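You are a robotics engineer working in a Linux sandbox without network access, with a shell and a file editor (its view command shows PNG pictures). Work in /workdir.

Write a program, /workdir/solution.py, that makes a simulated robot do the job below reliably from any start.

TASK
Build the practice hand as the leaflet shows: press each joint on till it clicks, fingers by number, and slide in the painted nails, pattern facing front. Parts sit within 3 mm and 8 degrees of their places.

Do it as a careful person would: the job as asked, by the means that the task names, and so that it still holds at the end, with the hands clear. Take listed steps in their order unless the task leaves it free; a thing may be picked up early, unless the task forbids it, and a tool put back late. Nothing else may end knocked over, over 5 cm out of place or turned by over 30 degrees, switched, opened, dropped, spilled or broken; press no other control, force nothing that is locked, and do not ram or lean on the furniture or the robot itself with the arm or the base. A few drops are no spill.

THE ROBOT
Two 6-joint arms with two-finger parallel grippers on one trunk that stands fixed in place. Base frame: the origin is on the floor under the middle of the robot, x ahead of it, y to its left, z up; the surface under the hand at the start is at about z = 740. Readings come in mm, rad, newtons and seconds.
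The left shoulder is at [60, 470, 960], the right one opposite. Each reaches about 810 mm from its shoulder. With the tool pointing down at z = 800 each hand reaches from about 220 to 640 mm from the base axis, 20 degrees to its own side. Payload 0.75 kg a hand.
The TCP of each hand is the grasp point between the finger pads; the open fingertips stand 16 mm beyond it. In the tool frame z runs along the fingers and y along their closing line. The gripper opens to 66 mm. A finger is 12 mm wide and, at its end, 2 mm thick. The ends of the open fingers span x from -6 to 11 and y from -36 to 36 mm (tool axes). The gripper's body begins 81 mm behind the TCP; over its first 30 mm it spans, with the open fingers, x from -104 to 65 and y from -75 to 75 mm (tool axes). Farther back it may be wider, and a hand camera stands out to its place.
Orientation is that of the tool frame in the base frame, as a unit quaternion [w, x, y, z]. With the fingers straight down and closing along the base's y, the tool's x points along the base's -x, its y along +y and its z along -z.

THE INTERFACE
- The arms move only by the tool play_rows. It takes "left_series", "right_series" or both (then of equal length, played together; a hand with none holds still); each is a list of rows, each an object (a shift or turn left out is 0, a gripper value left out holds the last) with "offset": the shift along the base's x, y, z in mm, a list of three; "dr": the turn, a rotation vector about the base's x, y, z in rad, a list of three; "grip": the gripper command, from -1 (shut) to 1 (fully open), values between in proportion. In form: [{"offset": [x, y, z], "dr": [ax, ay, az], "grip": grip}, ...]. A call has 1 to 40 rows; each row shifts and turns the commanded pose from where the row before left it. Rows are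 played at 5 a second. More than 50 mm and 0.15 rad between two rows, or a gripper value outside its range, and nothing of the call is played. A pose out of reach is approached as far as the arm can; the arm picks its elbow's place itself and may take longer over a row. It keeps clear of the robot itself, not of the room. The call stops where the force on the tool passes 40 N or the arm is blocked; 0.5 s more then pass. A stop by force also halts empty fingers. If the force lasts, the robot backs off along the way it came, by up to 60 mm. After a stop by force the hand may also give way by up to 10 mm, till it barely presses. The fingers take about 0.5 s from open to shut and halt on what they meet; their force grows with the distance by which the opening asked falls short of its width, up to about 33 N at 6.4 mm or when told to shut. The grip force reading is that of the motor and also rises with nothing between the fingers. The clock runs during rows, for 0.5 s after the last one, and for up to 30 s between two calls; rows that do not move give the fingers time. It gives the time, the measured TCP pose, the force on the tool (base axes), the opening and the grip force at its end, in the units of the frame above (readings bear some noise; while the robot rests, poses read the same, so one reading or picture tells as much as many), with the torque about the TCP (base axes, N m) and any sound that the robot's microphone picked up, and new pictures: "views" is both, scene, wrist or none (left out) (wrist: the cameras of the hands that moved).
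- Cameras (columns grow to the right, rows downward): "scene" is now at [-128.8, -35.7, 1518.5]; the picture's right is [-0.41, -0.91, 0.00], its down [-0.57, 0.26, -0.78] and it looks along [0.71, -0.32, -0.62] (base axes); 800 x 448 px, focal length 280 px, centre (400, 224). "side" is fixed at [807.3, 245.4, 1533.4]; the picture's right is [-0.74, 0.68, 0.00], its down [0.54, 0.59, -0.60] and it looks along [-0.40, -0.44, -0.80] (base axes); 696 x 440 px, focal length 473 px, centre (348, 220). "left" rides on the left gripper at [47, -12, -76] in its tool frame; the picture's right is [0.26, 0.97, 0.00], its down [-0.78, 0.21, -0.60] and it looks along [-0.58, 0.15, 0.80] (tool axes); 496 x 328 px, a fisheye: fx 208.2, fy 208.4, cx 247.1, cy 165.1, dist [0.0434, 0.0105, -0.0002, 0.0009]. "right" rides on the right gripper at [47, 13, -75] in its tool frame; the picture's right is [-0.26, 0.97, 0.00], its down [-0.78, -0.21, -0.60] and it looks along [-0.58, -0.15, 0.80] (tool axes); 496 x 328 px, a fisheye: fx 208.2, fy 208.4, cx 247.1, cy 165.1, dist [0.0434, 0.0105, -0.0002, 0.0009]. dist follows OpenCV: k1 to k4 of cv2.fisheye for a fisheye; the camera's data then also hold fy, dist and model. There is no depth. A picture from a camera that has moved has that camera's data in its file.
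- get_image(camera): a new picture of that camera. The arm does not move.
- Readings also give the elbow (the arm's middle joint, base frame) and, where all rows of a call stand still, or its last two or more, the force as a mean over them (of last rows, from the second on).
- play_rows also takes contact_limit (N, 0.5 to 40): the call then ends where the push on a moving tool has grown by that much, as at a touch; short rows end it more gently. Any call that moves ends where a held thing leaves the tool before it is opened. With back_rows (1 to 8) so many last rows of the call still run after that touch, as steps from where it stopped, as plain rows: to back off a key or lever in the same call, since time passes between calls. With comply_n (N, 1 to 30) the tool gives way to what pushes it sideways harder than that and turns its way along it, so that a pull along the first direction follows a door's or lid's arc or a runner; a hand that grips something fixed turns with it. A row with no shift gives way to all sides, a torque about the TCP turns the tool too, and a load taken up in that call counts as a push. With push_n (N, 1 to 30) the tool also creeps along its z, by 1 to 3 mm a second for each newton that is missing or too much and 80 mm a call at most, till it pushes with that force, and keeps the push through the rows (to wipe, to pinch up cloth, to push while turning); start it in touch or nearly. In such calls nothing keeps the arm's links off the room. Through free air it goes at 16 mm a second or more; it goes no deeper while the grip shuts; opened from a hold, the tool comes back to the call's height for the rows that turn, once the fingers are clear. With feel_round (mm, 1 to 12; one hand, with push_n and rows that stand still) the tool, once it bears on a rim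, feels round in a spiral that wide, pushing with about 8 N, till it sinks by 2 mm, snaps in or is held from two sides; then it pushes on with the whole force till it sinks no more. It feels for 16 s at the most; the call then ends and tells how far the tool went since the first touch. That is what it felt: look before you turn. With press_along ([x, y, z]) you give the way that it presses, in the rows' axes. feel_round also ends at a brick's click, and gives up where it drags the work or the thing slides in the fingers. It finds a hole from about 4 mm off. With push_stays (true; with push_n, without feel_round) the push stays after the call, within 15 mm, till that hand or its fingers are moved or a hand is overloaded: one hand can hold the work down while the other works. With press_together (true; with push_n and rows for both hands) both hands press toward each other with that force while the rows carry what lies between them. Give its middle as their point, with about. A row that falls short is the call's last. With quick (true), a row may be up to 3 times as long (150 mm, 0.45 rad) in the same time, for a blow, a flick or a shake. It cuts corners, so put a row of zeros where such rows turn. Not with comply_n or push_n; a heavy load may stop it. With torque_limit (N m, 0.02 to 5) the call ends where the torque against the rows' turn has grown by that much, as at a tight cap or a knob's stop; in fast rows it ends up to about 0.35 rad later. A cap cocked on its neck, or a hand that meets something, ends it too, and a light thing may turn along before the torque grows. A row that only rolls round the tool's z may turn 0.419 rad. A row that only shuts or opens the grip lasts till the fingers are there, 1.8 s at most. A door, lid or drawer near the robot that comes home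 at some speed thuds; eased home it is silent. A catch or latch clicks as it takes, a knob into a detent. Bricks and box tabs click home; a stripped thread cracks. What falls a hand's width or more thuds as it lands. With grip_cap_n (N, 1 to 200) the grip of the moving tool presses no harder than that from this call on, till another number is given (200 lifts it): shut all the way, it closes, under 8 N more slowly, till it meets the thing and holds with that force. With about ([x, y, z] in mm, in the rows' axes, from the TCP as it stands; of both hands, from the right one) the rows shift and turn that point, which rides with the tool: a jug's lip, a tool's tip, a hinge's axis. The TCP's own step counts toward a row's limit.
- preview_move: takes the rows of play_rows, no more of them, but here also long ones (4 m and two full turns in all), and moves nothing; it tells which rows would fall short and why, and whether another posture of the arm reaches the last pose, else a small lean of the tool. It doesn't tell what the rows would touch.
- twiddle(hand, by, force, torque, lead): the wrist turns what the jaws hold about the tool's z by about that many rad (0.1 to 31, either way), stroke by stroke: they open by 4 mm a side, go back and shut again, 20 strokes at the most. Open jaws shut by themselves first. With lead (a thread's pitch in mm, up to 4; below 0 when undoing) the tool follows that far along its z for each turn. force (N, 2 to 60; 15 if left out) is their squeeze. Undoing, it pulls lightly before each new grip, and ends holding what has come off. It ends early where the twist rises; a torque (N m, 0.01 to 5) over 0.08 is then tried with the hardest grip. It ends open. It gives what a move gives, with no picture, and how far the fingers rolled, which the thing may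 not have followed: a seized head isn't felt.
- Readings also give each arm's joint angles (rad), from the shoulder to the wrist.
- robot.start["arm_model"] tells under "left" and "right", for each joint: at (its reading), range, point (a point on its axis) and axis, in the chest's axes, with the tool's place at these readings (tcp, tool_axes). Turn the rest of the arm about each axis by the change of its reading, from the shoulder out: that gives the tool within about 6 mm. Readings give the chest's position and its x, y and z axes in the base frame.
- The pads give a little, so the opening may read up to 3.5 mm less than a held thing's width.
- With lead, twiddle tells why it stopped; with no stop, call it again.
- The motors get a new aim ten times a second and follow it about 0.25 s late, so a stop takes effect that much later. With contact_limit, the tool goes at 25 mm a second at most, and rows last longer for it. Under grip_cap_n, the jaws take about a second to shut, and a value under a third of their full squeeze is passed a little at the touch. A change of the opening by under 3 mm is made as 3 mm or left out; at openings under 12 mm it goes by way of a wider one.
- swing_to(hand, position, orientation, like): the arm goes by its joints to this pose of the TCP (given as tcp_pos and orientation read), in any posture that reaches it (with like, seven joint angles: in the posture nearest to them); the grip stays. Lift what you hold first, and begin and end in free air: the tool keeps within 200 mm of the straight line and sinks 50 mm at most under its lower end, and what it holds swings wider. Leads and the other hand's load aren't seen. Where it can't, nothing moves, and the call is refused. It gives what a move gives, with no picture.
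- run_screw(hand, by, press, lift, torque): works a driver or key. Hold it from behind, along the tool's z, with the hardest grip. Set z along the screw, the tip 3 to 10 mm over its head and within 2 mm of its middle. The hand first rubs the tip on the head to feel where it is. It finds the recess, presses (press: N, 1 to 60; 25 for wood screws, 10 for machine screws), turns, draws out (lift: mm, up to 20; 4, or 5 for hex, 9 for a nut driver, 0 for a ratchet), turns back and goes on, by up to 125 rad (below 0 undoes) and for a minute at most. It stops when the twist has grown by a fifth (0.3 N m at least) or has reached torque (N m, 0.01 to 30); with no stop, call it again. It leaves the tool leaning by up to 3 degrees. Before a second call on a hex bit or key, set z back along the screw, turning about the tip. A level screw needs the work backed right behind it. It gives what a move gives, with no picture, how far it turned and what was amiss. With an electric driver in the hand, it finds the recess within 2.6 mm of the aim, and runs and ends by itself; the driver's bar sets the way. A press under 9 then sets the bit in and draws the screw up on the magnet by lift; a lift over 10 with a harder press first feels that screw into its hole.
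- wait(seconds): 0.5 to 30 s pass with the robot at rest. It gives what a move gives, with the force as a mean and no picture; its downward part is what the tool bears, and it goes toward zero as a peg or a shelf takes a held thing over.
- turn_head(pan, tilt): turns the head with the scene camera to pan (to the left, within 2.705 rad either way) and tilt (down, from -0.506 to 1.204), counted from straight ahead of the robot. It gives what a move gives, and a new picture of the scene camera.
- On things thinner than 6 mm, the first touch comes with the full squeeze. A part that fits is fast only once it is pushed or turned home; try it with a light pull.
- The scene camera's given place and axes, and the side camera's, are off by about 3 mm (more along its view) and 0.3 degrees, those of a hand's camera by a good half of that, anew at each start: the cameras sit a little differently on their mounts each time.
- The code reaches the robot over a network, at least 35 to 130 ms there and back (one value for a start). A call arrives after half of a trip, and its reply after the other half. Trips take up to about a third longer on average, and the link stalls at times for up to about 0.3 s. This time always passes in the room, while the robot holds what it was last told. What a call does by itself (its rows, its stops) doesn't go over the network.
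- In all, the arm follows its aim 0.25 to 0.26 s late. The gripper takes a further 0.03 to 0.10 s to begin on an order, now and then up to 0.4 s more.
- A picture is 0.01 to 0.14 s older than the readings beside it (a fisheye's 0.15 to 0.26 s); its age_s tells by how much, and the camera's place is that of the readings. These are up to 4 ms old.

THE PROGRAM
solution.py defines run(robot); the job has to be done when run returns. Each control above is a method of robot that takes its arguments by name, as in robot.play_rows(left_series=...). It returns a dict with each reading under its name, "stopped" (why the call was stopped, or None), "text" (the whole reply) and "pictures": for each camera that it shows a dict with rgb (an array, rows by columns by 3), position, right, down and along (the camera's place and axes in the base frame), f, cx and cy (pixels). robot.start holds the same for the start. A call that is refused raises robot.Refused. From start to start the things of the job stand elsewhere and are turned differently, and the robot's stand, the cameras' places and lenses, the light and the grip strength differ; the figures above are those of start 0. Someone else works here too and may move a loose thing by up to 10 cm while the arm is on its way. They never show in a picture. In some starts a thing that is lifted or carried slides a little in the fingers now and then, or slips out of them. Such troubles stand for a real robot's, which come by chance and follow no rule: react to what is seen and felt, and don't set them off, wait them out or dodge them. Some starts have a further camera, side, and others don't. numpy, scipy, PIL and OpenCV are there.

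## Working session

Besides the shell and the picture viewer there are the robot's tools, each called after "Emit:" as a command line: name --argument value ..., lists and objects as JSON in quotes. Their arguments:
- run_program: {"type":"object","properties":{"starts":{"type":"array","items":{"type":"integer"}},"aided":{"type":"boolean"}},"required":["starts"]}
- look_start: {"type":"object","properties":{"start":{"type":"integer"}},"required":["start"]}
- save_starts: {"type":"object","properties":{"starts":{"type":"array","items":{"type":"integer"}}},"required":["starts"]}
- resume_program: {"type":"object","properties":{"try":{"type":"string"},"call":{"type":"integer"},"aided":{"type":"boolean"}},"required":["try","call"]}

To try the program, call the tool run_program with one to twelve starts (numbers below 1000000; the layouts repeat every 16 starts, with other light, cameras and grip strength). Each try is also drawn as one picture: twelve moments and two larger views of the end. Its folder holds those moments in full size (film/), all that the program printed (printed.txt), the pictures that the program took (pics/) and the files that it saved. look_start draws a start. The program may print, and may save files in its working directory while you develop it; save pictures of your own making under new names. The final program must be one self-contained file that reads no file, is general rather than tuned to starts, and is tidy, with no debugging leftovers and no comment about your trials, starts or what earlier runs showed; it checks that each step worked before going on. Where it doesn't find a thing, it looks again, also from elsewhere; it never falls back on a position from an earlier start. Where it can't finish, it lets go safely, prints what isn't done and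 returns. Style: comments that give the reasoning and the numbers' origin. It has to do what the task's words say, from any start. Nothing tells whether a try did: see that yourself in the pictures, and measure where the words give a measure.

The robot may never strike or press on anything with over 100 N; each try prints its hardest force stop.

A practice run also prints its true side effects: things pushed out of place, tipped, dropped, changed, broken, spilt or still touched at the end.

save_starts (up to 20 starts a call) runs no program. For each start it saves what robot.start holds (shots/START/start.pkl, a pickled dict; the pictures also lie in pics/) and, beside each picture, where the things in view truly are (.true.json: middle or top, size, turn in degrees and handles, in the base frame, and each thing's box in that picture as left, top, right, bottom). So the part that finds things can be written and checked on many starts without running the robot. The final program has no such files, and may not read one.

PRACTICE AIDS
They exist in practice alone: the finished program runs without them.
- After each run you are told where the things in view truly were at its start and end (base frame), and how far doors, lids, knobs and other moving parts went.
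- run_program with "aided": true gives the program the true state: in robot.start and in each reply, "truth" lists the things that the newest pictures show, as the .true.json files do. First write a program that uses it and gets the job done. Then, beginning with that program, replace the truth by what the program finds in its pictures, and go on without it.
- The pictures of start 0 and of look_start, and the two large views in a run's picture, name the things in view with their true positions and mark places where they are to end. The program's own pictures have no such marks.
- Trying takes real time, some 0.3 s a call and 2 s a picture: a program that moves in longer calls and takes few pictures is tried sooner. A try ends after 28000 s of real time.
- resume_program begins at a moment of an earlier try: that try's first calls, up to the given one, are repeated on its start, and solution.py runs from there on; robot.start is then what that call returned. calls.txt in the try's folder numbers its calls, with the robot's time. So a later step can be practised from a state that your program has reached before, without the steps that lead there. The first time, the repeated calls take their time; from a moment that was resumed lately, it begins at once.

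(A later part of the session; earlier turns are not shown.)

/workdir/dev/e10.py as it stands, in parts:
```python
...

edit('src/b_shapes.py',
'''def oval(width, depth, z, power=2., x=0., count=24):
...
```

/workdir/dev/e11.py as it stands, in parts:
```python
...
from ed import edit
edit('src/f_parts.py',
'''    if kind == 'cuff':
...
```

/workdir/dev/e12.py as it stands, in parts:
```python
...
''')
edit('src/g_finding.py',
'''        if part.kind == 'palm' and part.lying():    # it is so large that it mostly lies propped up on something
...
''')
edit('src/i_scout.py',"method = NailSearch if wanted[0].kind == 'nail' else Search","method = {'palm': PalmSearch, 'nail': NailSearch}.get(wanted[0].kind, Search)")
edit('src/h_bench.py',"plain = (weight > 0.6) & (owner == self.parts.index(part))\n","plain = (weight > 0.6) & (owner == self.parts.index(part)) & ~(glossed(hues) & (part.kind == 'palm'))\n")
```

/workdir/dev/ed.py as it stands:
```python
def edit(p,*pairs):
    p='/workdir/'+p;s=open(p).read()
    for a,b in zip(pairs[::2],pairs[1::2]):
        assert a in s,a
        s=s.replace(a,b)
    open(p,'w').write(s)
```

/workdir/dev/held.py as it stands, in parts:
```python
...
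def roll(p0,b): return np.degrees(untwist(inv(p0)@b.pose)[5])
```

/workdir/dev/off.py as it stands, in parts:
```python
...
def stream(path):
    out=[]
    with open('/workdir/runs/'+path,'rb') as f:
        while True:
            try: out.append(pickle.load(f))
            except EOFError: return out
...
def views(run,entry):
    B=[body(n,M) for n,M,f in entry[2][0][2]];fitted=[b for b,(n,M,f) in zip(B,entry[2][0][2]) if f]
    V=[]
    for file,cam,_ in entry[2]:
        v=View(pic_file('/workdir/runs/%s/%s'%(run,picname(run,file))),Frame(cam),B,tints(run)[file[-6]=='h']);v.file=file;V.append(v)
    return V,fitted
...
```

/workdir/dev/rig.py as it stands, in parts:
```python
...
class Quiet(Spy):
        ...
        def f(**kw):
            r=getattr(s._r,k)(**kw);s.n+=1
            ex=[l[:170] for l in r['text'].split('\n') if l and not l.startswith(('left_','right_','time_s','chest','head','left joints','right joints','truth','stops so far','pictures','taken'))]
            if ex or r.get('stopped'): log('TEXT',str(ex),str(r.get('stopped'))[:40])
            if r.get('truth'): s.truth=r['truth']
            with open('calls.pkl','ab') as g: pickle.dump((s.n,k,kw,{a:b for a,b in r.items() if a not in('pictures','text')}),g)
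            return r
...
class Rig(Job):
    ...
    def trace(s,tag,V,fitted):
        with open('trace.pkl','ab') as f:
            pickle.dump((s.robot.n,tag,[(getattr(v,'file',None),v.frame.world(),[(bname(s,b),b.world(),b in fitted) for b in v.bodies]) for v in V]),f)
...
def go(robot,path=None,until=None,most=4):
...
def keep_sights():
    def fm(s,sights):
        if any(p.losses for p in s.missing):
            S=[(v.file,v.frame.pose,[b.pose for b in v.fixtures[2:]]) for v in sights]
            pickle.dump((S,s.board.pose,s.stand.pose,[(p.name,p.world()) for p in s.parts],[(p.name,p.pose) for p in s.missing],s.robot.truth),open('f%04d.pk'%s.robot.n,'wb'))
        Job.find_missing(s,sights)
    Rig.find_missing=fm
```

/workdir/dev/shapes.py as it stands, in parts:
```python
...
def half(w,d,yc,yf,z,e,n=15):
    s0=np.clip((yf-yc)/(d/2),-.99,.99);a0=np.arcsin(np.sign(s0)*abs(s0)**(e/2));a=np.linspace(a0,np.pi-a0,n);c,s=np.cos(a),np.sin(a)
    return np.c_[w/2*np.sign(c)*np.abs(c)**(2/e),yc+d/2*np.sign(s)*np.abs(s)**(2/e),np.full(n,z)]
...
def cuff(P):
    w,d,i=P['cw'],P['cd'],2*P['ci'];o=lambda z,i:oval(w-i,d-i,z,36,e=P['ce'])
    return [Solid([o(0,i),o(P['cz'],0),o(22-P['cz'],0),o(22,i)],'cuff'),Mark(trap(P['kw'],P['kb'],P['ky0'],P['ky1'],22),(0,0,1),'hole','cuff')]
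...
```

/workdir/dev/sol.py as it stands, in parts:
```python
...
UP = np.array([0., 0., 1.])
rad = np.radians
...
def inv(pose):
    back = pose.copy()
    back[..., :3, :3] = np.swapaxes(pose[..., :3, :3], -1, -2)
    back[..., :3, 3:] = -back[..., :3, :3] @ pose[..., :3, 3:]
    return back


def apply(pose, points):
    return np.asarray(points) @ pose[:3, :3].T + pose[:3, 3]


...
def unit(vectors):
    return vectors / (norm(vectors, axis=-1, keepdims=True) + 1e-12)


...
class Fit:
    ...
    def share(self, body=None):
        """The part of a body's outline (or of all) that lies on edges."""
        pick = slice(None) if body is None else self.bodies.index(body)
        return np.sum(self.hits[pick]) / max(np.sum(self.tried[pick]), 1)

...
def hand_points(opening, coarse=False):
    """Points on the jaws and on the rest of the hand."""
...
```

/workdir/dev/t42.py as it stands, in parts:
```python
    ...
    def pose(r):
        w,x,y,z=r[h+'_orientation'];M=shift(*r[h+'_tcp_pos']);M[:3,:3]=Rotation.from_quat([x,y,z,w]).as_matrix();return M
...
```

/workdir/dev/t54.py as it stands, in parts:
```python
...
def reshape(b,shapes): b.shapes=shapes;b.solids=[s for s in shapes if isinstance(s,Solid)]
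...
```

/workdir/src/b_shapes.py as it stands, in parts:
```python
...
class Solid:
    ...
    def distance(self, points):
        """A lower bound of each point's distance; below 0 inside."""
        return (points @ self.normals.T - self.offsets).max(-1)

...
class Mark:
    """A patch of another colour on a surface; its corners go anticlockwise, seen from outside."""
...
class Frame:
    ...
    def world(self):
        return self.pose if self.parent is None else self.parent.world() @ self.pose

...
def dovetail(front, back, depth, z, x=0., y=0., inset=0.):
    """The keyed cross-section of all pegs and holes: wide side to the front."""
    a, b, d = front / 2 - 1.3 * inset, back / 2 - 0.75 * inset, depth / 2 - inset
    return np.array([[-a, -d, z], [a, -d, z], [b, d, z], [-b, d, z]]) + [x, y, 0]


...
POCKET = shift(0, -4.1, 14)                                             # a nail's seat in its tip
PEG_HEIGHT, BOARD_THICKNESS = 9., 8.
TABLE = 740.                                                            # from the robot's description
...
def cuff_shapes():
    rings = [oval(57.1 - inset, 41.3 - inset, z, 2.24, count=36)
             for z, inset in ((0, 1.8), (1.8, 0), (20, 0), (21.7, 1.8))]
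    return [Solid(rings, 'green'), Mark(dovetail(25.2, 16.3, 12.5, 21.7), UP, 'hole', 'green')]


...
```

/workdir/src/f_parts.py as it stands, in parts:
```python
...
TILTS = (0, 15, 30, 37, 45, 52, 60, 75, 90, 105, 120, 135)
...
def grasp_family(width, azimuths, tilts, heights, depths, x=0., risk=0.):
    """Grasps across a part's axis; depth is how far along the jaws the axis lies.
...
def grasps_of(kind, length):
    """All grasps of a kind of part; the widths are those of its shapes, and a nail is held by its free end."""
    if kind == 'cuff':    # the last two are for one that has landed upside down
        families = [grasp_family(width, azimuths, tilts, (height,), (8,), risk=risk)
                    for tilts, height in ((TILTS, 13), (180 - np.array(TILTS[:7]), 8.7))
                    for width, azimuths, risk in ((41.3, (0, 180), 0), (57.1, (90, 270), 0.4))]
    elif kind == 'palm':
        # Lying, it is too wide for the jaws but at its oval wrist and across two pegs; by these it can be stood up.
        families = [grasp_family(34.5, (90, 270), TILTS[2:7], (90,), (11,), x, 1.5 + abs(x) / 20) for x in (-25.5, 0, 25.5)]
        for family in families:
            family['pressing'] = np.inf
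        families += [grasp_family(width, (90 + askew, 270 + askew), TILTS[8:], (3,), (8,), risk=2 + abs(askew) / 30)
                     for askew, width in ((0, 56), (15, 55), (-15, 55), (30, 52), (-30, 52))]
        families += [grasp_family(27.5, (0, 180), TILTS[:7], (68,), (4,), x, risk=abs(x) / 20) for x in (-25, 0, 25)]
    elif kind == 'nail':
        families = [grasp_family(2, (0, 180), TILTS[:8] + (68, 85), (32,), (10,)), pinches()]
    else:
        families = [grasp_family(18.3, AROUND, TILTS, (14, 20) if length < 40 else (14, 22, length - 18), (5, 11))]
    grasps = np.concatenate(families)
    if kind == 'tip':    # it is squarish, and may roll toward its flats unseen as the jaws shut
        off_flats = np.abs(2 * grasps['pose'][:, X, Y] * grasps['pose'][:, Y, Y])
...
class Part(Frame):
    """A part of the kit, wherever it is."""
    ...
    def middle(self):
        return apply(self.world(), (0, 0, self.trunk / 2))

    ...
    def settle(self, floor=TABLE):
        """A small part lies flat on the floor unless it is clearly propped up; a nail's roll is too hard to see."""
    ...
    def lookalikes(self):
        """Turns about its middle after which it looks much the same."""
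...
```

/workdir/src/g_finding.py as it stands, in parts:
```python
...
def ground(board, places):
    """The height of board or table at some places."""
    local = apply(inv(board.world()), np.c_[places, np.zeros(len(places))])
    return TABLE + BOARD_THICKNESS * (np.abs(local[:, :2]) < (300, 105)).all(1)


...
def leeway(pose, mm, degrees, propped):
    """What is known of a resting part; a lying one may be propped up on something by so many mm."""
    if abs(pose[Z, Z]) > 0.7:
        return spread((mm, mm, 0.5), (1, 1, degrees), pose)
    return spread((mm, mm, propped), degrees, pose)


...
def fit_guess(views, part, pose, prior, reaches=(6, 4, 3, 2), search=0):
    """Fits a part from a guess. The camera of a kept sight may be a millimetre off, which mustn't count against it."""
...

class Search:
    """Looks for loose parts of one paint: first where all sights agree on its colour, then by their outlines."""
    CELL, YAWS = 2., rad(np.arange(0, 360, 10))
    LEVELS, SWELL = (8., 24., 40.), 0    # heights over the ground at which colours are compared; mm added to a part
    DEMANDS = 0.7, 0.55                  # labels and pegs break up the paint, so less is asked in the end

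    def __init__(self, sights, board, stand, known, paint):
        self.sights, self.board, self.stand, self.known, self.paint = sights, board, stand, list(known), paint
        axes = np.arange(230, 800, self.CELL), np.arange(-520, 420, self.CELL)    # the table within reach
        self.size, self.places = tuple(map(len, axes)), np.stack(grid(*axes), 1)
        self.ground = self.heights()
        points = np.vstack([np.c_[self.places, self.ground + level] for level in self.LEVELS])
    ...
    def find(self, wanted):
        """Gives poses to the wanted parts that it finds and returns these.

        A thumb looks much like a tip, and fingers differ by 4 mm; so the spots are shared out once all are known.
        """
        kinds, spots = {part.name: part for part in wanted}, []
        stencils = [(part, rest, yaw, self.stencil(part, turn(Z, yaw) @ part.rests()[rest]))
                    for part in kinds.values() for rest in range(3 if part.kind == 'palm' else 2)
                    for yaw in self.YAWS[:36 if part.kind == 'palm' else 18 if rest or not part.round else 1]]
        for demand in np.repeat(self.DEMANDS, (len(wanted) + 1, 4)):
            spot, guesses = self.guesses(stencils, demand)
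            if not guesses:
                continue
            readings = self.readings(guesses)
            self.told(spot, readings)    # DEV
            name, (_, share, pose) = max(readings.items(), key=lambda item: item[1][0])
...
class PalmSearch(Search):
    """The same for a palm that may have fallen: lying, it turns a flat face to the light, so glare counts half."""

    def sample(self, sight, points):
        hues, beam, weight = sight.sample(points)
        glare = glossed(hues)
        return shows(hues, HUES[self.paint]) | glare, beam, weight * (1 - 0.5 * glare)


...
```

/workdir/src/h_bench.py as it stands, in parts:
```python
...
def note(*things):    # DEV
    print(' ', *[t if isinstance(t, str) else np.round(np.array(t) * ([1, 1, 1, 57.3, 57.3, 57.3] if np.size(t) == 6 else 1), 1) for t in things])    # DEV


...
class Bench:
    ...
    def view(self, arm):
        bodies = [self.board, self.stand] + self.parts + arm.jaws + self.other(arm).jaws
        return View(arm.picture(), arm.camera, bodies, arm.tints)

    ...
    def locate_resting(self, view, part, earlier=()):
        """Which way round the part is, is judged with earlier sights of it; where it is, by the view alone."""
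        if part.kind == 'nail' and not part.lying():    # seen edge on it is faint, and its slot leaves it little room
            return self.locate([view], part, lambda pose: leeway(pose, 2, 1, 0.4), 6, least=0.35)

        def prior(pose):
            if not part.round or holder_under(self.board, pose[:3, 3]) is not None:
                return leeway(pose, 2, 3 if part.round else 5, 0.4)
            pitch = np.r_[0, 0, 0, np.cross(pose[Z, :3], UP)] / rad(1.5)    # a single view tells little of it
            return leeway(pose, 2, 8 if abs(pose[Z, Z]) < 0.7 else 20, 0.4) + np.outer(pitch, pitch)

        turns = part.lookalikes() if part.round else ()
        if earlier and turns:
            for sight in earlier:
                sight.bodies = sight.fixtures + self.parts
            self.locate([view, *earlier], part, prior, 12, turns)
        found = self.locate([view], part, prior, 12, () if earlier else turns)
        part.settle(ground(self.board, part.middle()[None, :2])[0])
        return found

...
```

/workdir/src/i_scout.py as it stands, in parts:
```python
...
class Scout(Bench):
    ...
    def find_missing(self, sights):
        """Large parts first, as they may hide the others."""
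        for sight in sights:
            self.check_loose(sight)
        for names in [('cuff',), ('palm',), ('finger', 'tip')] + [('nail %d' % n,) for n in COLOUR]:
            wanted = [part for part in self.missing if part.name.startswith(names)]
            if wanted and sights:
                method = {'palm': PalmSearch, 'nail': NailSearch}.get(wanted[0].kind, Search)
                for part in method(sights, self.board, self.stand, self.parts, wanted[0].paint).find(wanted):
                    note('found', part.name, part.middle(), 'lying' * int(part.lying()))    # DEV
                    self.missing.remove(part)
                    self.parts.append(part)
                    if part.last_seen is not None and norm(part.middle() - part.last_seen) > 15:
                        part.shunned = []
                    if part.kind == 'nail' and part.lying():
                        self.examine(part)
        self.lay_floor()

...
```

```bash
cd /workdir; python - <<'E'
import sys;sys.path.insert(0,'dev')
from ed import edit
edit('src/g_finding.py','''class Search:
    """Looks for loose parts of one paint: first where all sights agree on its colour, then by their outlines."""
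    CELL, YAWS = 2., rad(np.arange(0, 360, 10))
''','''def upside_down(view, cuff):
    """Whether the cuff's pose has its ends the wrong way round, as far as a view tells.

    They look alike, but at its foot the hole has a chamfer, which is a fifth darker than the face round it.
    """
    eye = apply(inv(cuff.world()), view.frame.world()[:3, 3])
    end = cuff.length * (eye[Z] > 0)
    light = []
    for outside in (1, 4):
        corners = dovetail(*CUFF_HOLE, end, inset=-outside)
        ring = np.linspace(corners, np.roll(corners, 1, 0), 12)[2:-2].reshape(-1, 3)
        pixels = view.pixels(apply(cuff.world(), ring)).astype(np.float32)
        light.append(cv2.remap(view.image.mean(2), pixels[None], None, cv2.INTER_LINEAR) + 5)
    return abs(unit(eye - end * UP)[Z]) > 0.4 and (np.median(light[0] / light[1]) < 0.9) == (end > 0)


class Search:
    """Looks for loose parts of one paint: first where all sights agree on its colour, then by their outlines."""
    CELL, YAWS = 2., rad(np.arange(0, 360, 10))
    RESTS = 2                            # standing and lying
''',
'''for part in kinds.values() for rest in range(3 if part.kind == 'palm' else 2)''','''for part in kinds.values() for rest in range(self.RESTS)''',
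'''so glare counts half."""

''','''so glare counts half."""
    RESTS = 3    # its thumb tells face up from face down

''')
edit('src/b_shapes.py','''Mark(dovetail(25.2, 16.3, 12.5, 21.7), UP, 'hole', 'green')]''','''Mark(dovetail(*CUFF_HOLE, 21.7), UP, 'hole', 'green'),
            Mark(dovetail(*CUFF_HOLE, 0)[::-1], -UP, 'hole', 'green')]''',
'''PEG_HEIGHT, BOARD''','''CUFF_HOLE = 25.2, 16.3, 12.5                                            # wide at the front and the back; deep
PEG_HEIGHT, BOARD''')
edit('src/i_scout.py','''                method = {'palm': PalmSearch, 'nail': NailSearch}.get(wanted[0].kind, Search)
''','''                fallen = wanted[0].kind == 'palm' and wanted[0].losses
                method = NailSearch if wanted[0].kind == 'nail' else PalmSearch if fallen else Search
''')
edit('src/h_bench.py','''        part.settle(ground(self.board, part.middle()[None, :2])[0])
''','''        if found and part.kind == 'cuff' and part.losses and upside_down(view, part):
            note('flipped')    # DEV
            part.pose = part.pose @ part.lookalikes()[2]
        part.settle(ground(self.board, part.middle()[None, :2])[0])
''')
edit('src/f_parts.py','''        families = [grasp_family(34.5, (90, 270), TILTS[2:7], (90,), (11,), x, 1.5 + abs(x) / 20) for x in (-25.5, 0, 25.5)]
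''','''        families = [grasp_family(34.5, (90, 270), TILTS[2:7], (92,), (11,), x, risk=1.5 + abs(x) / 20)
                    for x in (-25.5, 0, 25.5)]
''')
E
python dev/build.py; cd dev; cat > t135.py <<'E'
from off import *
for run in ('063_start203','063_start204','063_start205','061_start48'):
    out=[]
    for e in stream(run+'/trace.pkl'):
        if e[1]=='locate' and len(e[2])==1 and any(n=='cuff' and f for n,M,f in e[2][0][2]):
            V,F=views(run,e);c=F[0]
            if c.pose[2,3]>775: continue
            a=upside_down(V[0],c);c.pose=c.pose@c.lookalikes()[2];f=fit_guess(V,c,c.pose,leeway(c.pose,2,5,.4),search=12);out.append('%d:%d%d(%.2f)'%(e[0],a,upside_down(V[0],c),f.share()))
    print(run,*out)
p=Part('palm')
for g in p.grasps:
    if g['width']>30:
        d=[min(s.distance(apply(g['pose'],hand_points(w)[0])).min() for s in p.solids) for w in (g['opening'],g['width'])]
        z=g['pose'][:3,2]
        if z[1]>0 and abs(g['pose'][0,3])<20: print(g['width'],'az %.0f tilt %.0f'%(np.degrees(np.arctan2(z[1],z[0])),np.degrees(np.arccos(-z[2]))),'cam %+.1f'%g['pose'][2,0],np.array(d))
E
python t135.py
```

```text
063_start203 47:01(0.89) 56:00(0.93) 106:01(0.82) 115:01(0.91) 123:01(0.85) 130:01(0.93) 145:01(0.90) 152:01(0.91)
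063_start204 47:01(0.85) 56:00(0.90) 70:10(0.96) 77:10(0.96) 79:10(0.98) 101:10(0.76) 108:00(0.86) 123:10(0.85) 130:00(0.66)
063_start205 46:01(0.98) 53:01(0.91) 56:01(0.92) 79:01(0.87) 86:00(0.85) 99:01(0.98) 106:00(0.93) 119:01(0.96) 126:00(0.91)
061_start48 47:01(1.00) 58:01(0.95) 61:01(0.88) 69:01(0.80) 76:00(0.81)
34.5 az 90 tilt 30 cam -0.5 [0.57 0.57]
34.5 az 90 tilt 30 cam +0.5 [1.07 0.46]
34.5 az 90 tilt 37 cam -0.6 [0.5 0.5]
34.5 az 90 tilt 37 cam +0.6 [1.1  0.58]
34.5 az 90 tilt 45 cam -0.7 [0.54 0.54]
34.5 az 90 tilt 45 cam +0.7 [1.24 0.68]
34.5 az 90 tilt 52 cam -0.8 [0.67 0.67]
34.5 az 90 tilt 52 cam +0.8 [1.46 0.78]
34.5 az 90 tilt 60 cam -0.9 [0.94 0.69]
34.5 az 90 tilt 60 cam +0.9 [1.8  0.65]
56.0 az 90 tilt 90 cam -1.0 [4.1  0.92]
56.0 az 90 tilt 90 cam +1.0 [5.41 1.09]
56.0 az 90 tilt 105 cam -1.0 [5.34 0.88]
56.0 az 90 tilt 105 cam +1.0 [5.38 0.9 ]
56.0 az 90 tilt 120 cam -0.9 [5.21 0.73]
56.0 az 90 tilt 120 cam +0.9 [5.14 0.9 ]
56.0 az 90 tilt 135 cam -0.7 [4.65 0.51]
56.0 az 90 tilt 135 cam +0.7 [4.13 0.4 ]
55.0 az 105 tilt 90 cam -1.0 [4.21 0.36]
55.0 az 105 tilt 90 cam +1.0 [5.18 0.99]
55.0 az 105 tilt 105 cam -1.0 [5.1  0.66]
55.0 az 105 tilt 105 cam +1.0 [5.09 0.72]
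55.0 az 105 tilt 120 cam -0.9 [4.87 0.39]
55.0 az 105 tilt 120 cam +0.9 [4.56 0.33]
55.0 az 105 tilt 135 cam -0.7 [4.42 0.33]
55.0 az 105 tilt 135 cam +0.7 [4.07 0.19]
55.0 az 75 tilt 90 cam -1.0 [0.3 0.3]
55.0 az 75 tilt 90 cam +1.0 [5.18 0.99]
55.0 az 75 tilt 105 cam -1.0 [5.1  0.66]
55.0 az 75 tilt 105 cam +1.0 [5.09 0.72]
55.0 az 75 tilt 120 cam -0.9 [4.87 0.39]
55.0 az 75 tilt 120 cam +0.9 [4.56 0.33]
55.0 az 75 tilt 135 cam -0.7 [4.42 0.33]
55.0 az 75 tilt 135 cam +0.7 [4.07 0.19]
52.0 az 120 tilt 90 cam -1.0 [ 3.54 -0.31]
52.0 az 120 tilt 90 cam +1.0 [4.85 0.59]
52.0 az 120 tilt 105 cam -1.0 [5.03 0.54]
52.0 az 120 tilt 105 cam +1.0 [4.96 0.48]
52.0 az 120 tilt 120 cam -0.9 [4.94 0.46]
52.0 az 120 tilt 120 cam +0.9 [4.71 0.4 ]
52.0 az 120 tilt 135 cam -0.7 [4.67 0.67]
52.0 az 120 tilt 135 cam +0.7 [4.43 0.53]
52.0 az 60 tilt 90 cam -1.0 [-1.56 -1.56]
52.0 az 60 tilt 90 cam +1.0 [3.59 0.59]
52.0 az 60 tilt 105 cam -1.0 [5.03 0.54]
52.0 az 60 tilt 105 cam +1.0 [4.96 0.48]
52.0 az 60 tilt 120 cam -0.9 [4.94 0.46]
52.0 az 60 tilt 120 cam +0.9 [4.71 0.4 ]
52.0 az 60 tilt 135 cam -0.7 [4.67 0.67]
52.0 az 60 tilt 135 cam +0.7 [4.43 0.53]
```

```bash
cd /workdir; cat dev/stub.py; cat solution.py; sed -n '/^\[178\]/,+6p' runs/063_start201/notes.txt | cut -c1-200; grep -n "^ *17[5-9]\|^ *180" runs/063_start201/calls.txt | cut -c1-150
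cat > solution.py <<'E'
import sys; sys.path.insert(0,'/workdir/dev')
from rig import *
def run(robot):
    keep_sights()
    go(robot,'063_start201/s0178.pkl',most={'cuff':7,'palm':8},until='finger 1')
E
```

```text
import sys; sys.path.insert(0,'/workdir/dev')
from rig import go
def run(robot):
    go(robot,most=10)
import sys; sys.path.insert(0,'/workdir/dev')
from rig import go,dropping_any,keep_sights
import numpy as np
def run(robot):
    seed=int(abs(np.sum(robot.start['pictures']['scene']['rgb'].astype(int))))
    keep_sights();dropping_any({'cuff':2,'palm':1},seed)
    go(robot,most={'cuff':7,'palm':2},until='finger 1')
[178] ===== palm t=420
[180]    look r board 99/112 stand 77/90 [-0.6  0.1 -0.6 -0.1 -0.  -0.1] stand [-0.3  0.1 -0. ]
[182]    look r board 102/128 stand 75/89 [-0.2 -0.4  0.2  0.  -0.1 -0. ] stand [ 0.3  0.2 -0. ]
[184]    look r board 79/88 stand 93/123 [-0.2 -1.3  0.2  0.1  0.1  0. ] stand [ 0.6 -0.3 -0. ]
[187]    look l board 104/129 stand 89/103 [ 0.8 -0.2 -0.2 -0.1 -0.1  0. ] stand [-0.7  0.2 -0. ]
[187]    spot [470.  12.] palm -506 0.04
[187]    spot [794. -10.] palm -162 0.14
175:175 415.9 s play_rows
176:176 418.4 s play_rows
177:177 420.2 s play_rows
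178:178 421.4 s play_rows
179:179 427.2 s play_rows
180:180 428.1 s play_rows
```

Emit:
resume_program --try "063_start201" --call 178 --aided true

```text
start 201: the program ran to its end; ended at 694 s after 124 calls; force stops 0; side effects: none; picture: runs/064_start201/film.png
truly, at the start (base frame, mm): wrist cuff middle [488.0, 122.0, 759.0], turned -90.0 degrees; painted nail middle [605.0, -238.0, 769.0], turned -90.0 degrees; painted nail middle [605.0, -318.0, 769.0], turned -90.0 degrees; painted nail middle [605.0, -198.0, 769.0], turned -90.0 degrees; painted nail middle [605.0, -158.0, 769.0], turned -90.0 degrees; painted nail middle [605.0, -278.0, 769.0], turned -90.0 degrees; practice palm middle [588.0, 138.0, 795.0], turned -90.0 degrees; practice thumb middle [407.0, -312.0, 748.0], turned 5.0 degrees; practice fingertip middle [583.0, 41.0, 757.0], turned 43.0 degrees; practice finger middle [475.0, -158.0, 774.0], turned -90.0 degrees; practice fingertip middle [559.0, -176.0, 757.0], turned -170.0 degrees; practice finger middle [475.0, -318.0, 779.0], turned -90.0 degrees; practice fingertip middle [538.0, -238.0, 766.0], turned -90.0 degrees; practice finger middle [475.0, -198.0, 776.0], turned -90.0 degrees; practice fingertip middle [504.0, -388.0, 749.0], turned 74.0 degrees; practice finger middle [475.0, -238.0, 770.0], turned -90.0 degrees
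truly, at the end (base frame, mm): wrist cuff middle [543.0, -48.0, 777.0], turned -92.0 degrees; painted nail middle [605.0, -238.0, 769.0], turned -90.0 degrees; painted nail middle [605.0, -318.0, 769.0], turned -90.0 degrees; painted nail middle [605.0, -198.0, 769.0], turned -90.0 degrees; painted nail middle [605.0, -158.0, 769.0], turned -90.0 degrees; painted nail middle [605.0, -278.0, 769.0], turned -90.0 degrees; practice palm middle [543.0, -32.0, 835.0], turned -91.0 degrees; practice thumb middle [407.0, -312.0, 748.0], turned 5.0 degrees; practice fingertip middle [583.0, 41.0, 757.0], turned 43.0 degrees; practice finger middle [475.0, -158.0, 774.0], turned -90.0 degrees; practice fingertip middle [559.0, -176.0, 757.0], turned -170.0 degrees; practice finger middle [475.0, -318.0, 779.0], turned -90.0 degrees; practice fingertip middle [538.0, -238.0, 766.0], turned -90.0 degrees; practice finger middle [475.0, -198.0, 776.0], turned -90.0 degrees; practice fingertip middle [504.0, -388.0, 749.0], turned 74.0 degrees; practice finger middle [475.0, -238.0, 770.0], turned -90.0 degrees
Trouble: the jaws were held up over the palm
Trouble: the jaws were held up over the palm
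Trouble: the palm is not where it was
stopped early
calls 302 real 353 s cpu 17
```

```bash
cd /workdir; cut -c1-220 runs/064_start201/notes.txt
```

```text
[178] ===== palm t=421
[180]    look r board 97/111 stand 77/89 [-0.7  0.1 -0.5 -0.2 -0.  -0.2] stand [-0.2  0.1 -0. ]
[182]    look r board 102/130 stand 74/90 [-0.2 -0.1  0.4  0.  -0.  -0.1] stand [-0.1  0.2 -0. ]
[184]    look r board 74/85 stand 90/123 [-0.1 -1.3  0.1  0.   0.1 -0. ] stand [ 0.5 -0.3 -0. ]
[187]    look l board 110/131 stand 86/101 [ 0.4 -0.4 -0.2 -0.1 -0.1 -0. ] stand [-0.6  0.3 -0. ]
[187]    spot [454.  22.] palm 825 0.90
[187] found palm [455.9  22.5 763.1] lying
[187] palm [455.9  22.5 763.1] right 12.7 az36 t10 [-0.  -8.6  4.3]
[190]    look r board 71/81 stand 40/41 [-0.3  0.4  0.  -0.1 -0.1 -0.1] stand [-0.4  0.2 -0. ]
[190]    locate palm 150/157 [-0.5  0.2 -0.1  0.4  0.1 -0.5]
[196] reached [ 0.1  1.1  1.6 -0.1 -0.  -0.3] [2.3 4.  0.8]
[197] gripped 59.2 [-1.  -0.4 -0.3]
[199]    look r board 67/72 stand 21/22 [-0.1  0.3  0.1  0.  -0.  -0.1] stand [-0.2  0.3 -0. ]
[199]    locate palm 149/168 [-0.   1.5 -0.   1.7  0.5 -0. ]
[199] in hand [ 1.1 -0.   2.   0.1 -1.7  0.5]
[201]    look r board 44/44 stand 20/21 [-0.5  0.7  0.1 -0.1 -0.1  0.1] stand [-0.1  0.  -0. ]
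[201]    locate palm 152/174 [ 0.  -0.3 -0.  -0.6 -0.  -0. ]
[204] put [ 0.3  0.2  0.6 -0.3  0.2  0.1] [-1.7 -5.1  0.2] at [335.   25.  755.9] az76 t9 lying
[206] palm [335.   25.  755.9] left 6.1 az-105 t50 [ -0.  -10.3  97.3]
[209]    look l board 21/22 stand 39/44 [-1.  -0.7 -0.3 -0.1 -0.2 -0.1] stand [-0.2  0.1 -0. ]
[209]    locate palm 232/282 [ 0.7  0.5 -0.7 -0.8  0.2 -0.4]
[214] LAG 5.2 [-4.   4.6 11.4]
[215] reached [ 2.1 -0.1  8.4 -0.9 -0.5 -0.9] [-2.2  1.   1. ]
[215] TROUBLE the jaws were held up over the palm
[217] ===== palm t=510
[217] palm [335.7  24.  754.9] left 6.1 az-104 t44H [ -0.   -6.5 101.5]
[220]    look l board 13/13 stand 16/16 [-0.7 -0.2  0.7 -0.3 -0.2 -0.1] stand [-0.2 -0.2 -0. ]
[220]    locate palm 235/286 [ 0.5  0.3 -2.7  0.1  1.   0.7]
[224] LAG 5.2 [-3.7  4.3  8.6]
[225] reached [ 0.9 -0.4 11.7 -0.5 -0.  -0.2] [0.  0.3 0.9]
[225] TROUBLE the jaws were held up over the palm
[227] ===== palm t=532
[227] palm [336.1  21.1 754.9] left 7.6 az-106 t51 [ -0.  -10.3  97.3]
[230]    look l board 18/18 stand 35/39 [-0.7 -0.4 -0.3  0.  -0.2  0. ] stand [-0.2 -0.2 -0. ]
[230]    locate palm 226/275 [ 1.1  0.4 -1.6  0.2  0.6 -0.3]
[236] reached [-0.5 -1.3 -0.6  0.   0.3 -0. ] [-3.3  3.7  3.5]
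[237] gripped 33.3 [-1.1  1.8  2.1]
[239]    look l board 17/17 stand 34/36 [ 0.2 -0.2  0.   0.1  0.1  0.1] stand [-0.3 -0.2 -0. ]
[239]    locate palm 64/121 FAILED [-0.   1.2 -0.8  0.4  0.3 -0.4]
[239]    locate palm 83/123 [ 0.1  6.6 -2.3  3.8  0.2 -0.6] [38, -208, -180, -112, 8, -61, -93]
[239] in hand [-1.7  0.3  0.7 -0.3  3.8  0.6]
[241]    look l board 12/12 stand 87/93 [-0.2 -0.1 -0.4 -0.   0.  -0.2] stand [-0.3 -0.2 -0. ]
[241]    locate palm 75/134 [ 0.  -5.6  2.  -3.6 -0.2 -4.1]
[244] put [-0.6 -2.8  4.3 -0.4  0.  -0.6] [-4.   3.1  3.5] at [390.   25.  782.6] az-85 t45H
[246] palm [390.   25.  782.6] right 0.6 az0 t45 [ 0.4 -0.  73.3]
[249]    look r board 118/136 stand 28/47 [-0.5  0.2 -0.2 -0.   0.   0. ] stand [-0.2 -0.2 -0. ]
[249]    locate palm 21/145 FAILED [-0.3 -3.  -0.1  0.9  0.1  1.8]
[249] TROUBLE the palm is not where it was
[251] ===== palm t=589
[254]    look l board 51/54 stand 50/52 [-0.4  0.1  0.   0.1  0.   0. ] stand [-0.3  0.3 -0. ]
[256]    look l board 123/150 stand 29/49 [-0.   0.  -0.8  0.1 -0.1 -0. ] stand [ 0.4 -0.1 -0. ]
[258]    look l board 50/56 stand 48/50 [ 0.1 -0.2 -0.1 -0.1 -0.   0. ] stand [-0.   0.6 -0. ]
[261]    look r board 86/97 stand 64/66 [-0.5 -0.3  0.3 -0.1 -0.  -0.1] stand [-0.   0.4 -0. ]
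[261]    spot [388.  16.] palm 719 0.90
[261] found palm [387.6  13.8 781.8]
[261] palm [387.6  13.8 781.8] right 2.2 az-1 t45 [ 0.4 -0.  73.3]
[263]    look r board 108/125 stand 32/39 [-0.2  0.4 -0.3 -0.1 -0.1 -0.1] stand [ 0.   0.4 -0. ]
[263]    locate palm 127/140 [ 0.5 -0.8 -0.1 -0.4 -0.   0.1]
[267] reached [-0.2 -0.1 -0.6 -0.6  0.4 -0.5] [-1.7 -7.4  2.4]
[268] gripped 28.0 [-1.3 -6.7  0.9]
[270]    look r board 100/109 [-0.1 -0.3  0.1  0.  -0.   0.1] stand [ 0.   0.4 -0. ]
[270]    locate palm 90/102 [ 0.5 -0.2 -0.1 -1.1 -0.4 -1.1]
[270] in hand [-0.5 -1.2 -0.2  0.   0.1  1.6]
[272]    look r board 40/40 stand 17/17 [ 0.3 -0.2  0.2 -0.  -0.1  0.1] stand [-0.3 -0.1 -0. ]
[273] watch az-29 t60 220.0
[275]    look l board 105/126 stand 68/83 [-0.6  0.6 -0.3  0.1 -0.  -0.1] stand [ 0.2  0.4 -0. ]
[276]    locate palm 199/239 [-0.4 -0.   0.   0.3  0.2  0.7]
[276]    look r board 148/169 stand 89/106 palm 197/239 [ 0.4 -0.4 -0.3  0.1  0.1  0.1] stand [ 0.   0.2 -0. ]
[276] miss [ 4.5  0.4  6.7  0.1 -0.6 -0.9]
[278]    look l board 105/124 stand 70/85 [-0.2  0.3  0.   0.  -0.1 -0. ] stand [ 0.3  0.4 -0. ]
[279]    locate palm 197/233 [ 0.2  0.1 -0.2  0.  -0.2 -0.1]
[279]    look r board 146/165 stand 87/102 palm 196/235 [-0.1 -0.2  0.2  0.1  0.   0.1] stand [ 0.2  0.3 -0. ]
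[279] miss [-1.7 -0.2 -0.7  0.1  0.3 -0.1]
[285]    look l board 103/123 stand 62/78 [ 0.1 -0.1 -0.1  0.  -0.   0. ] stand [ 0.3  0.5 -0. ]
[286]    locate palm 201/236 [-0.3  0.  -0.  -0.   0.1  0.1]
[286]    look r board 144/166 stand 87/103 palm 201/236 [ 0.2 -0.1 -0.1 -0.   0.  -0.1] stand [ 0.2  0.2 -0. ]
[286] check [ 0.6 -0.1  1.1 -0.3  1.4  0.3]
[287] to 22.4 [ 0.8  0.1 22.8] [ 2.7  2.2 -0.3] owed 0.4
[288] to 20.8 [ 0.2  0.7 21. ] [ 4.2  2.1 -0.2] owed 0.6
[289] to 19.0 [ 0.4 -0.9 17.4] [ 2.6 -0.1  0. ] owed 0.0
[290] to 10.4 [-1.1  0.2 12.3] [ 1.8 -0.5  0.5] owed 1.9
[291] to 5.3 [-0.5 -0.   5.5] [0.3 1.1 0.5] owed 2.1
[292] to 0.0 [-0.8 -0.   3. ] [1.  0.6 3.2] owed 5.0
[293] to 0.0 [-1.1  0.2  2.8] [0.9 0.2 4.8] owed 7.8
[294] to 0.0 [-1.2  0.3  2.5] [ 1.2 -0.4  6.2] owed 10.3
[295] bear 6.0 [-0.3 -0.   1.5] [-3.1 -2.4  5.6] [-1.2  1.6  1.4]
[296] bear 12.0 [-0.3 -0.1  1.3] [-0.6 -1.7 11.9] [-1.3  1.4  1.4]
[297] bear 18.0 [-0.7 -0.1  0.5] [ 4.7  2.1 18.8] [-1.6  1.4  1.6]
[298] TEXT ['heard: snap'] None
[298] bear 24.0 [-0.9 -0.1  0.1] [ 3.1  2.1 22. ] [-1.7  1.3  1.7]
[299] on palm [-0.6 -0.6 -0.   1.4  0.9 -1.2] click
[302]    look l board 102/121 stand 57/68 palm 148/173 [ 0.2  0.5  0.4 -0.   0.1 -0. ] stand [-0.4 -0.1 -0.8]
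[302] ===== finger 1 t=693
```

View /workdir/runs/064_start201/film.png

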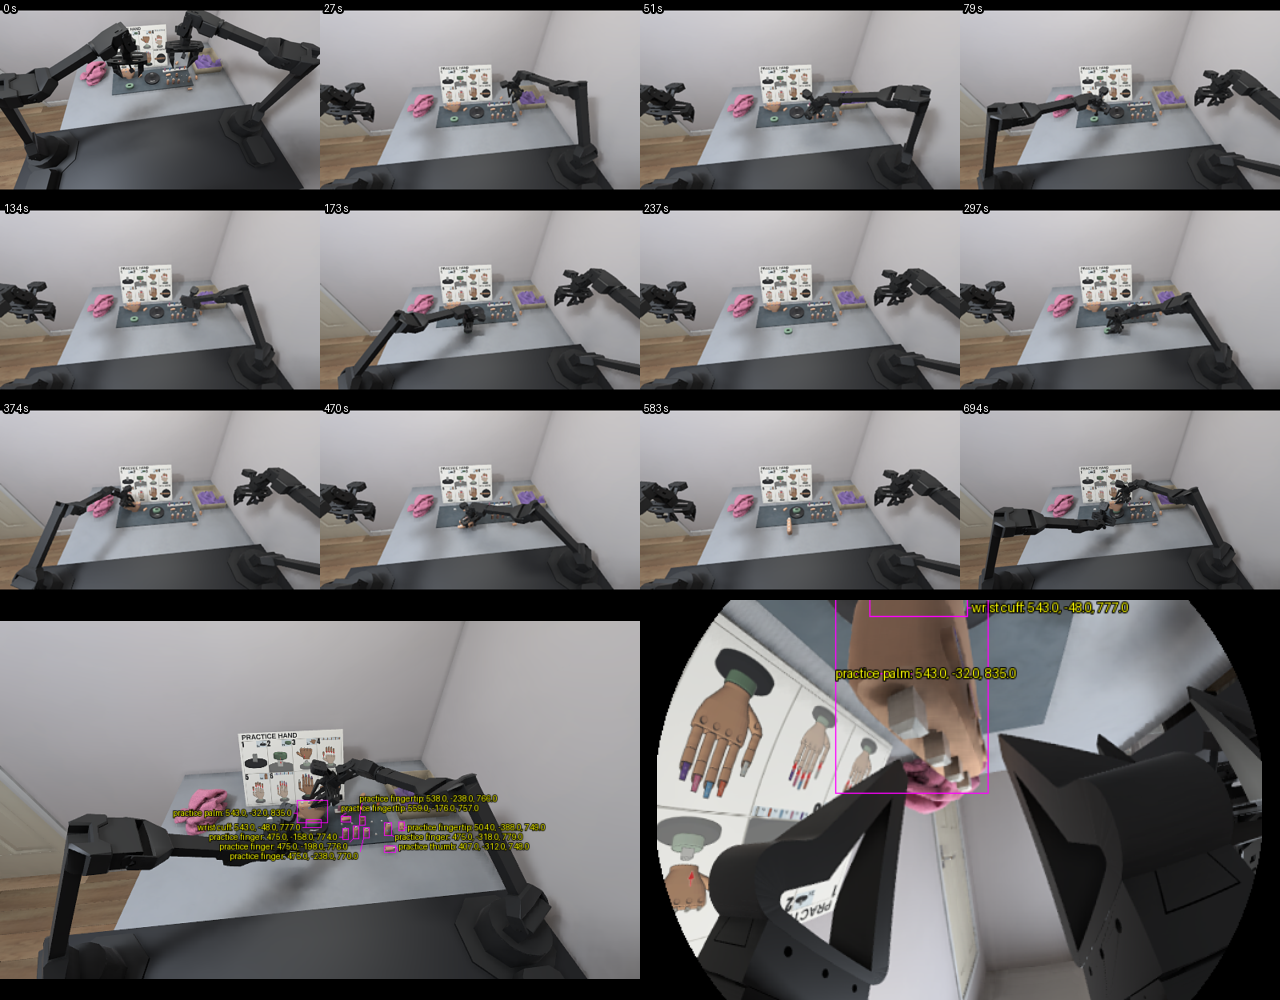

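```bash
cd /workdir; python - <<'E'
import sys;sys.path.insert(0,'dev')
from ed import edit
edit('src/f_parts.py','TILTS[2:7], (92,), (11,)','TILTS[2:7], (93.5,), (11,)','((0, 56), (15, 55), (-15, 55), (30, 52), (-30, 52))','((0, 57), (15, 56), (-15, 56), (30, 53), (-30, 53))')
E
python dev/build.py; sed -i "s#063_start201/s0178.pkl#063_start204/s0190.pkl#" solution.py; cat solution.py
```

```text
import sys; sys.path.insert(0,'/workdir/dev')
from rig import *
def run(robot):
    keep_sights()
    go(robot,'063_start204/s0190.pkl',most={'cuff':7,'palm':8},until='finger 1')
```

Emit:
resume_program --try "063_start204" --call 190 --aided true

```text
start 204: the program ran to its end; ended at 598 s after 66 calls; force stops 0; side effects: none; picture: runs/065_start204/film.png
truly, at the start (base frame, mm): wrist cuff middle [512.0, 74.0, 759.0], turned -131.0 degrees; painted nail middle [605.0, -238.0, 769.0], turned -90.0 degrees; painted nail middle [605.0, -318.0, 769.0], turned -90.0 degrees; painted nail middle [605.0, -198.0, 769.0], turned -90.0 degrees; painted nail middle [605.0, -158.0, 769.0], turned -90.0 degrees; painted nail middle [605.0, -278.0, 769.0], turned -90.0 degrees; practice palm middle [588.0, 138.0, 795.0], turned -90.0 degrees; practice thumb middle [475.0, -293.0, 756.0], turned 84.0 degrees; practice fingertip middle [636.0, -182.0, 757.0], turned -111.0 degrees; practice finger middle [475.0, -158.0, 774.0], turned -90.0 degrees; practice fingertip middle [538.0, -198.0, 766.0], turned -90.0 degrees; practice finger middle [461.0, -338.0, 756.0], turned 89.0 degrees; practice fingertip middle [550.0, -231.0, 757.0], turned -128.0 degrees; practice finger middle [475.0, -198.0, 776.0], turned -90.0 degrees; practice fingertip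 middle [616.0, -347.0, 757.0], turned 96.0 degrees; practice finger middle [475.0, -238.0, 770.0], turned -90.0 degrees
truly, at the end (base frame, mm): wrist cuff middle [543.0, -48.0, 777.0], turned 89.0 degrees; painted nail middle [605.0, -238.0, 769.0], turned -90.0 degrees; painted nail middle [605.0, -318.0, 769.0], turned -90.0 degrees; painted nail middle [605.0, -198.0, 769.0], turned -90.0 degrees; painted nail middle [605.0, -158.0, 769.0], turned -90.0 degrees; painted nail middle [605.0, -278.0, 769.0], turned -90.0 degrees; practice palm middle [543.0, -32.0, 835.0], turned -89.0 degrees; practice thumb middle [475.0, -293.0, 756.0], turned 84.0 degrees; practice fingertip middle [636.0, -182.0, 757.0], turned -111.0 degrees; practice finger middle [475.0, -158.0, 774.0], turned -90.0 degrees; practice fingertip middle [538.0, -198.0, 766.0], turned -90.0 degrees; practice finger middle [461.0, -338.0, 756.0], turned 89.0 degrees; practice fingertip middle [550.0, -231.0, 757.0], turned -128.0 degrees; practice finger middle [475.0, -198.0, 776.0], turned -90.0 degrees; practice fingertip middle [616.0, -347.0, 757.0], turned 96.0 degrees; practice finger middle [475.0, -238.0, 770.0], turned -90.0 degrees
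stopped early
calls 256 real 177 s cpu 7
```

```bash
cd /workdir; cut -c1-200 runs/065_start204/notes.txt | grep -v "   look\|\] to \|bear"; sed -n '/^\[59\]/,/^\[70\]/p' runs/063_start204/notes.txt | cut -c1-200; grep -n "=====" runs/063_start203/notes.txt; sed -n '62,110p' runs/063_start203/notes.txt | cut -c1-200| grep -v "   look"
```

```text
[190] ===== palm t=459
[198]    spot [430.  -8.] palm 723 0.84
[198] found palm [429.8  -4.7 764.2] lying
[198] palm [429.8  -4.7 764.2] left 7.5 az-118 t26s [ -0.  -11.3  96. ]
[201]    locate palm 226/237 [-0.8  0.2  0.1 -0.1  0.1 -0.3]
[207] reached [-0.3 -0.3  1.1  0.3 -0.2  0.1] [ 3.1 -1.3  0.7]
[208] gripped 33.4 [-2.3  2.  -0.5]
[210]    locate palm 154/159 [-0.2  0.5  0.1  0.3  0.2 -0.2]
[210] in hand [ 0.9  0.1  0.6 -0.  -0.   0.3]
[212]    locate palm 157/161 [-0.   0.5  0.   0.3  0.   0.1]
[215] put [ 3.  -0.7 -0.3 -0.7 -1.6  0.2] [1.4 0.  1.2] at [335.  -60.  782.6] az-120 t60H
[217] palm [335.  -60.  782.6] right 0.5 az-29 t45 [ 0.4 -0.  73.3]
[220]    locate palm 122/138 [-0.5 -1.9 -0.6 -1.5 -0.2 -0. ]
[224] reached [-0.9  0.6 -0.5 -0.2  0.2 -0.5] [-0.1  1.9  1.6]
[225] gripped 27.9 [-0.1  4.4  3. ]
[227]    locate palm 64/86 [-1.4  0.3 -0.5  1.1  0.2  0.1]
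[227] in hand [-0.8  1.1  0.4  0.7  0.3 -0.8]
[230] watch az-29 t60 220.0
[233]    locate palm 158/212 [-1.8  0.5 -0.7 -0.3 -0.4  0.3]
[233] miss [ 4.7 -3.3  0.9  0.5 -0.8 -0.8]
[239]    locate palm 161/215 [-0.4  0.  -0.1 -0.1 -0.1  0.1]
[239] check [-0.5 -0.8 -0.5 -0.2  0.2 -1.2]
[252] TEXT ['heard: snap'] None
[253] on palm [ 0.  -0.1 -0.4  0.1  0.5  0.7] click
[256] ===== finger 1 t=597
[59] ===== cuff t=177
[61]    look r board 101/132 stand 89/117 [-0.7  0.7 -1.  -0.1 -0.2 -0.1] stand [-0.5  0.2 -0. ]
[63]    look r board 86/104 stand 93/127 [-0.1 -0.1 -0.4 -0.1 -0.1 -0.1] stand [0.5 0.2 0. ]
[65]    look r board 76/79 stand 88/142 [-0.5 -0.7  0.   0.   0.1  0.2] stand [ 0.7 -0.3 -0. ]
[67]    look r board 77/86 stand 106/146 [ 0.1  0.1 -0.7  0.1 -0.2  0.1] stand [-0. -0.  0.]
[67]    spot [532. 110.] cuff 186 0.88
[67] found cuff [538.3 116.  758.8]
[67] cuff [538.3 116.  758.8] left 4.0 az10 t38H [-0.  -7.6 17.3]
[70]    look l board 54/58 stand 32/32 [-0.3  0.8  0.2  0.2  0.4  0.4] stand [0.  0.1 0. ]
44:[44] ===== cuff t=138
55:[59] ===== cuff t=176
78:[86] ===== cuff t=233
86:[96] ===== cuff t=256
114:[133] ===== cuff t=332
164:[192] ===== palm t=442
175:[205] ===== palm t=471
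215:[259] ===== finger 1 t=577
[67] found cuff [559.9  49.9 769. ] lying
[67]    spot [636.  56.] tip 109 0.83
[67] found tip [637.6  55.9 758.3] lying
[67] blocker palm inf 0.6
[67] palm [594.7 120.7 790.1] left 3.3 az-89 t45 [-0.4  0.  73.3]
[70]    locate palm 129/140 [ 1.4 -0.5  0.6  0.1 -0.1 -0.2]
[74] reached [-0.2 -0.5 -0.1  0.1 -0.1 -0.6] [0.3 0.  2.2]
[75] gripped 28.2 [-4.3  1.1  3.6]
[77]    locate palm 78/91 [ 0.2 -0.2  0.9 -0.8 -1.1  1.6]
[77] in hand [ 0.   0.8 -2.2 -0.6 -0.4 -1.7]
[79]    locate palm 66/84 [-0.  -0.1 -0.1  0.  -0.1 -0.3]
[82] put [-0.1 -0.3 -0.6 -0.6 -0.7  0.9] [-0.8 -0.1  2.8] at [390.  -60.  782.6] az-90 t45
[84] TROUBLE no grasp reaches the cuff
[86] ===== cuff t=233
[94]    spot [560.  50.] cuff 162 0.91
[94] found cuff [560.   51.4 769.5] lying
[94] TROUBLE no grasp reaches the cuff
[96] ===== cuff t=256
[104]    spot [560.  50.] cuff 160 0.80
[104] found cuff [559.8  51.6 769.7] lying
[104] cuff [559.8  51.6 769.7] left 4.9 az-79 t53 [-0.  -7.6 17.3]
[106]    locate cuff 109/141 [-0.7 -0.4  0.5 -0.4 -0.5  0. ]
[110] reached [-0.1 -0.2 -0.4  0.   0.2  0.1] [-4.9  2.9  2.8]
[111] gripped 56.1 [-1.   1.5  3.6]
[113]    locate cuff 113/170 [ 0.3 -0.  -1.   0.3 -0.5 -1.6]
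[113] in hand [ 0.2 -0.  -0.4 -1.3  0.4  1. ]
[115]    locate cuff 152/170 [ 0.1  1.1 -0.2  2.9  0.5  0.2]
[118] put [ 0.8 -1.3 -0.1  0.   0.1 -0.1] [-2.9  6.2  3.4] at [335.  110.  750.8] az61 t34H
[120] cuff [335.  110.  750.8] right 1.5 az59 t30 [-0.  -1.  21.7]
[123]    locate cuff 116/133 [-0.2 -2.8  0.5  0.2 -0.5  0.1]
[127] reached [-0.5 -0.4 -0.7 -0.3  0.6  0.5] [ 0.6  2.5 -0.1]
[128] gripped 56.1 [-0.7 -1.1  2.8]
[130]    locate cuff 142/156 [-0.5 -0.2  0.3  0.2  0.2  0.6]
```

```bash
cd /workdir; cat > solution.py <<'E'
import sys; sys.path.insert(0,'/workdir/dev')
from rig import *
def run(robot):
    keep_sights()
    go(robot,'063_start204/s0059.pkl',most={'cuff':9,'palm':8},until='palm')
E
```

```text
(no output)
```

Emit:
resume_program --try "063_start204" --call 59 --aided true

```text
start 204: the program ran to its end; ended at 1854 s after 1087 calls; force stops 0; side effects: ph cuff is still touched; picture: runs/066_start204/film.png
truly, at the start (base frame, mm): wrist cuff middle [512.0, 74.0, 759.0], turned -131.0 degrees; painted nail middle [605.0, -238.0, 769.0], turned -90.0 degrees; painted nail middle [605.0, -318.0, 769.0], turned -90.0 degrees; painted nail middle [605.0, -198.0, 769.0], turned -90.0 degrees; painted nail middle [605.0, -158.0, 769.0], turned -90.0 degrees; painted nail middle [605.0, -278.0, 769.0], turned -90.0 degrees; practice palm middle [588.0, 138.0, 795.0], turned -90.0 degrees; practice thumb middle [475.0, -293.0, 756.0], turned 84.0 degrees; practice fingertip middle [636.0, -182.0, 757.0], turned -111.0 degrees; practice finger middle [475.0, -158.0, 774.0], turned -90.0 degrees; practice fingertip middle [538.0, -198.0, 766.0], turned -90.0 degrees; practice finger middle [461.0, -338.0, 756.0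], turned 89.0 degrees; practice fingertip middle [550.0, -231.0, 757.0], turned -128.0 degrees; practice finger middle [475.0, -198.0, 776.0], turned -90.0 degrees; practice fingertip middle [616.0, -347.0, 757.0], turned 96.0 degrees; practice finger middle [475.0, -238.0, 770.0], turned -90.0 degrees
truly, at the end (base frame, mm): wrist cuff middle [546.0, -43.0, 833.0], turned 89.0 degrees; painted nail middle [607.0, -236.0, 769.0], turned -90.0 degrees; painted nail middle [607.0, -316.0, 769.0], turned -90.0 degrees; painted nail middle [607.0, -196.0, 769.0], turned -90.0 degrees; painted nail middle [607.0, -156.0, 769.0], turned -90.0 degrees; painted nail middle [607.0, -276.0, 769.0], turned -90.0 degrees; practice palm middle [590.0, 140.0, 795.0], turned -90.0 degrees; practice thumb middle [477.0, -290.0, 756.0], turned 84.0 degrees; practice fingertip middle [637.0, -179.0, 757.0], turned -110.0 degrees; practice finger middle [477.0, -156.0, 774.0], turned -90.0 degrees; practice fingertip middle [540.0, -196.0, 766.0], turned -90.0 degrees; practice finger middle [463.0, -336.0, 756.0], turned 89.0 degrees; practice fingertip middle [552.0, -228.0, 757.0], turned -128.0 degrees; practice finger middle [477.0, -196.0, 776.0], turned -90.0 degrees; practice fingertip middle [618.0, -344.0, 757.0], turned 96.0 degrees; practice finger middle [477.0, -236.0, 770.0], turned -90.0 degrees
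Trouble: the cuff is not where it was
Trouble: the cuff does not line up
Trouble: the cuff does not line up
Trouble: the cuff does not line up
Trouble: the cuff does not line up
Trouble: the cuff does not line up
Trouble: the cuff does not line up
Trouble: the cuff does not line up
Trouble: the cuff does not line up
stopped early
calls 1146 real 2423 s cpu 49
```

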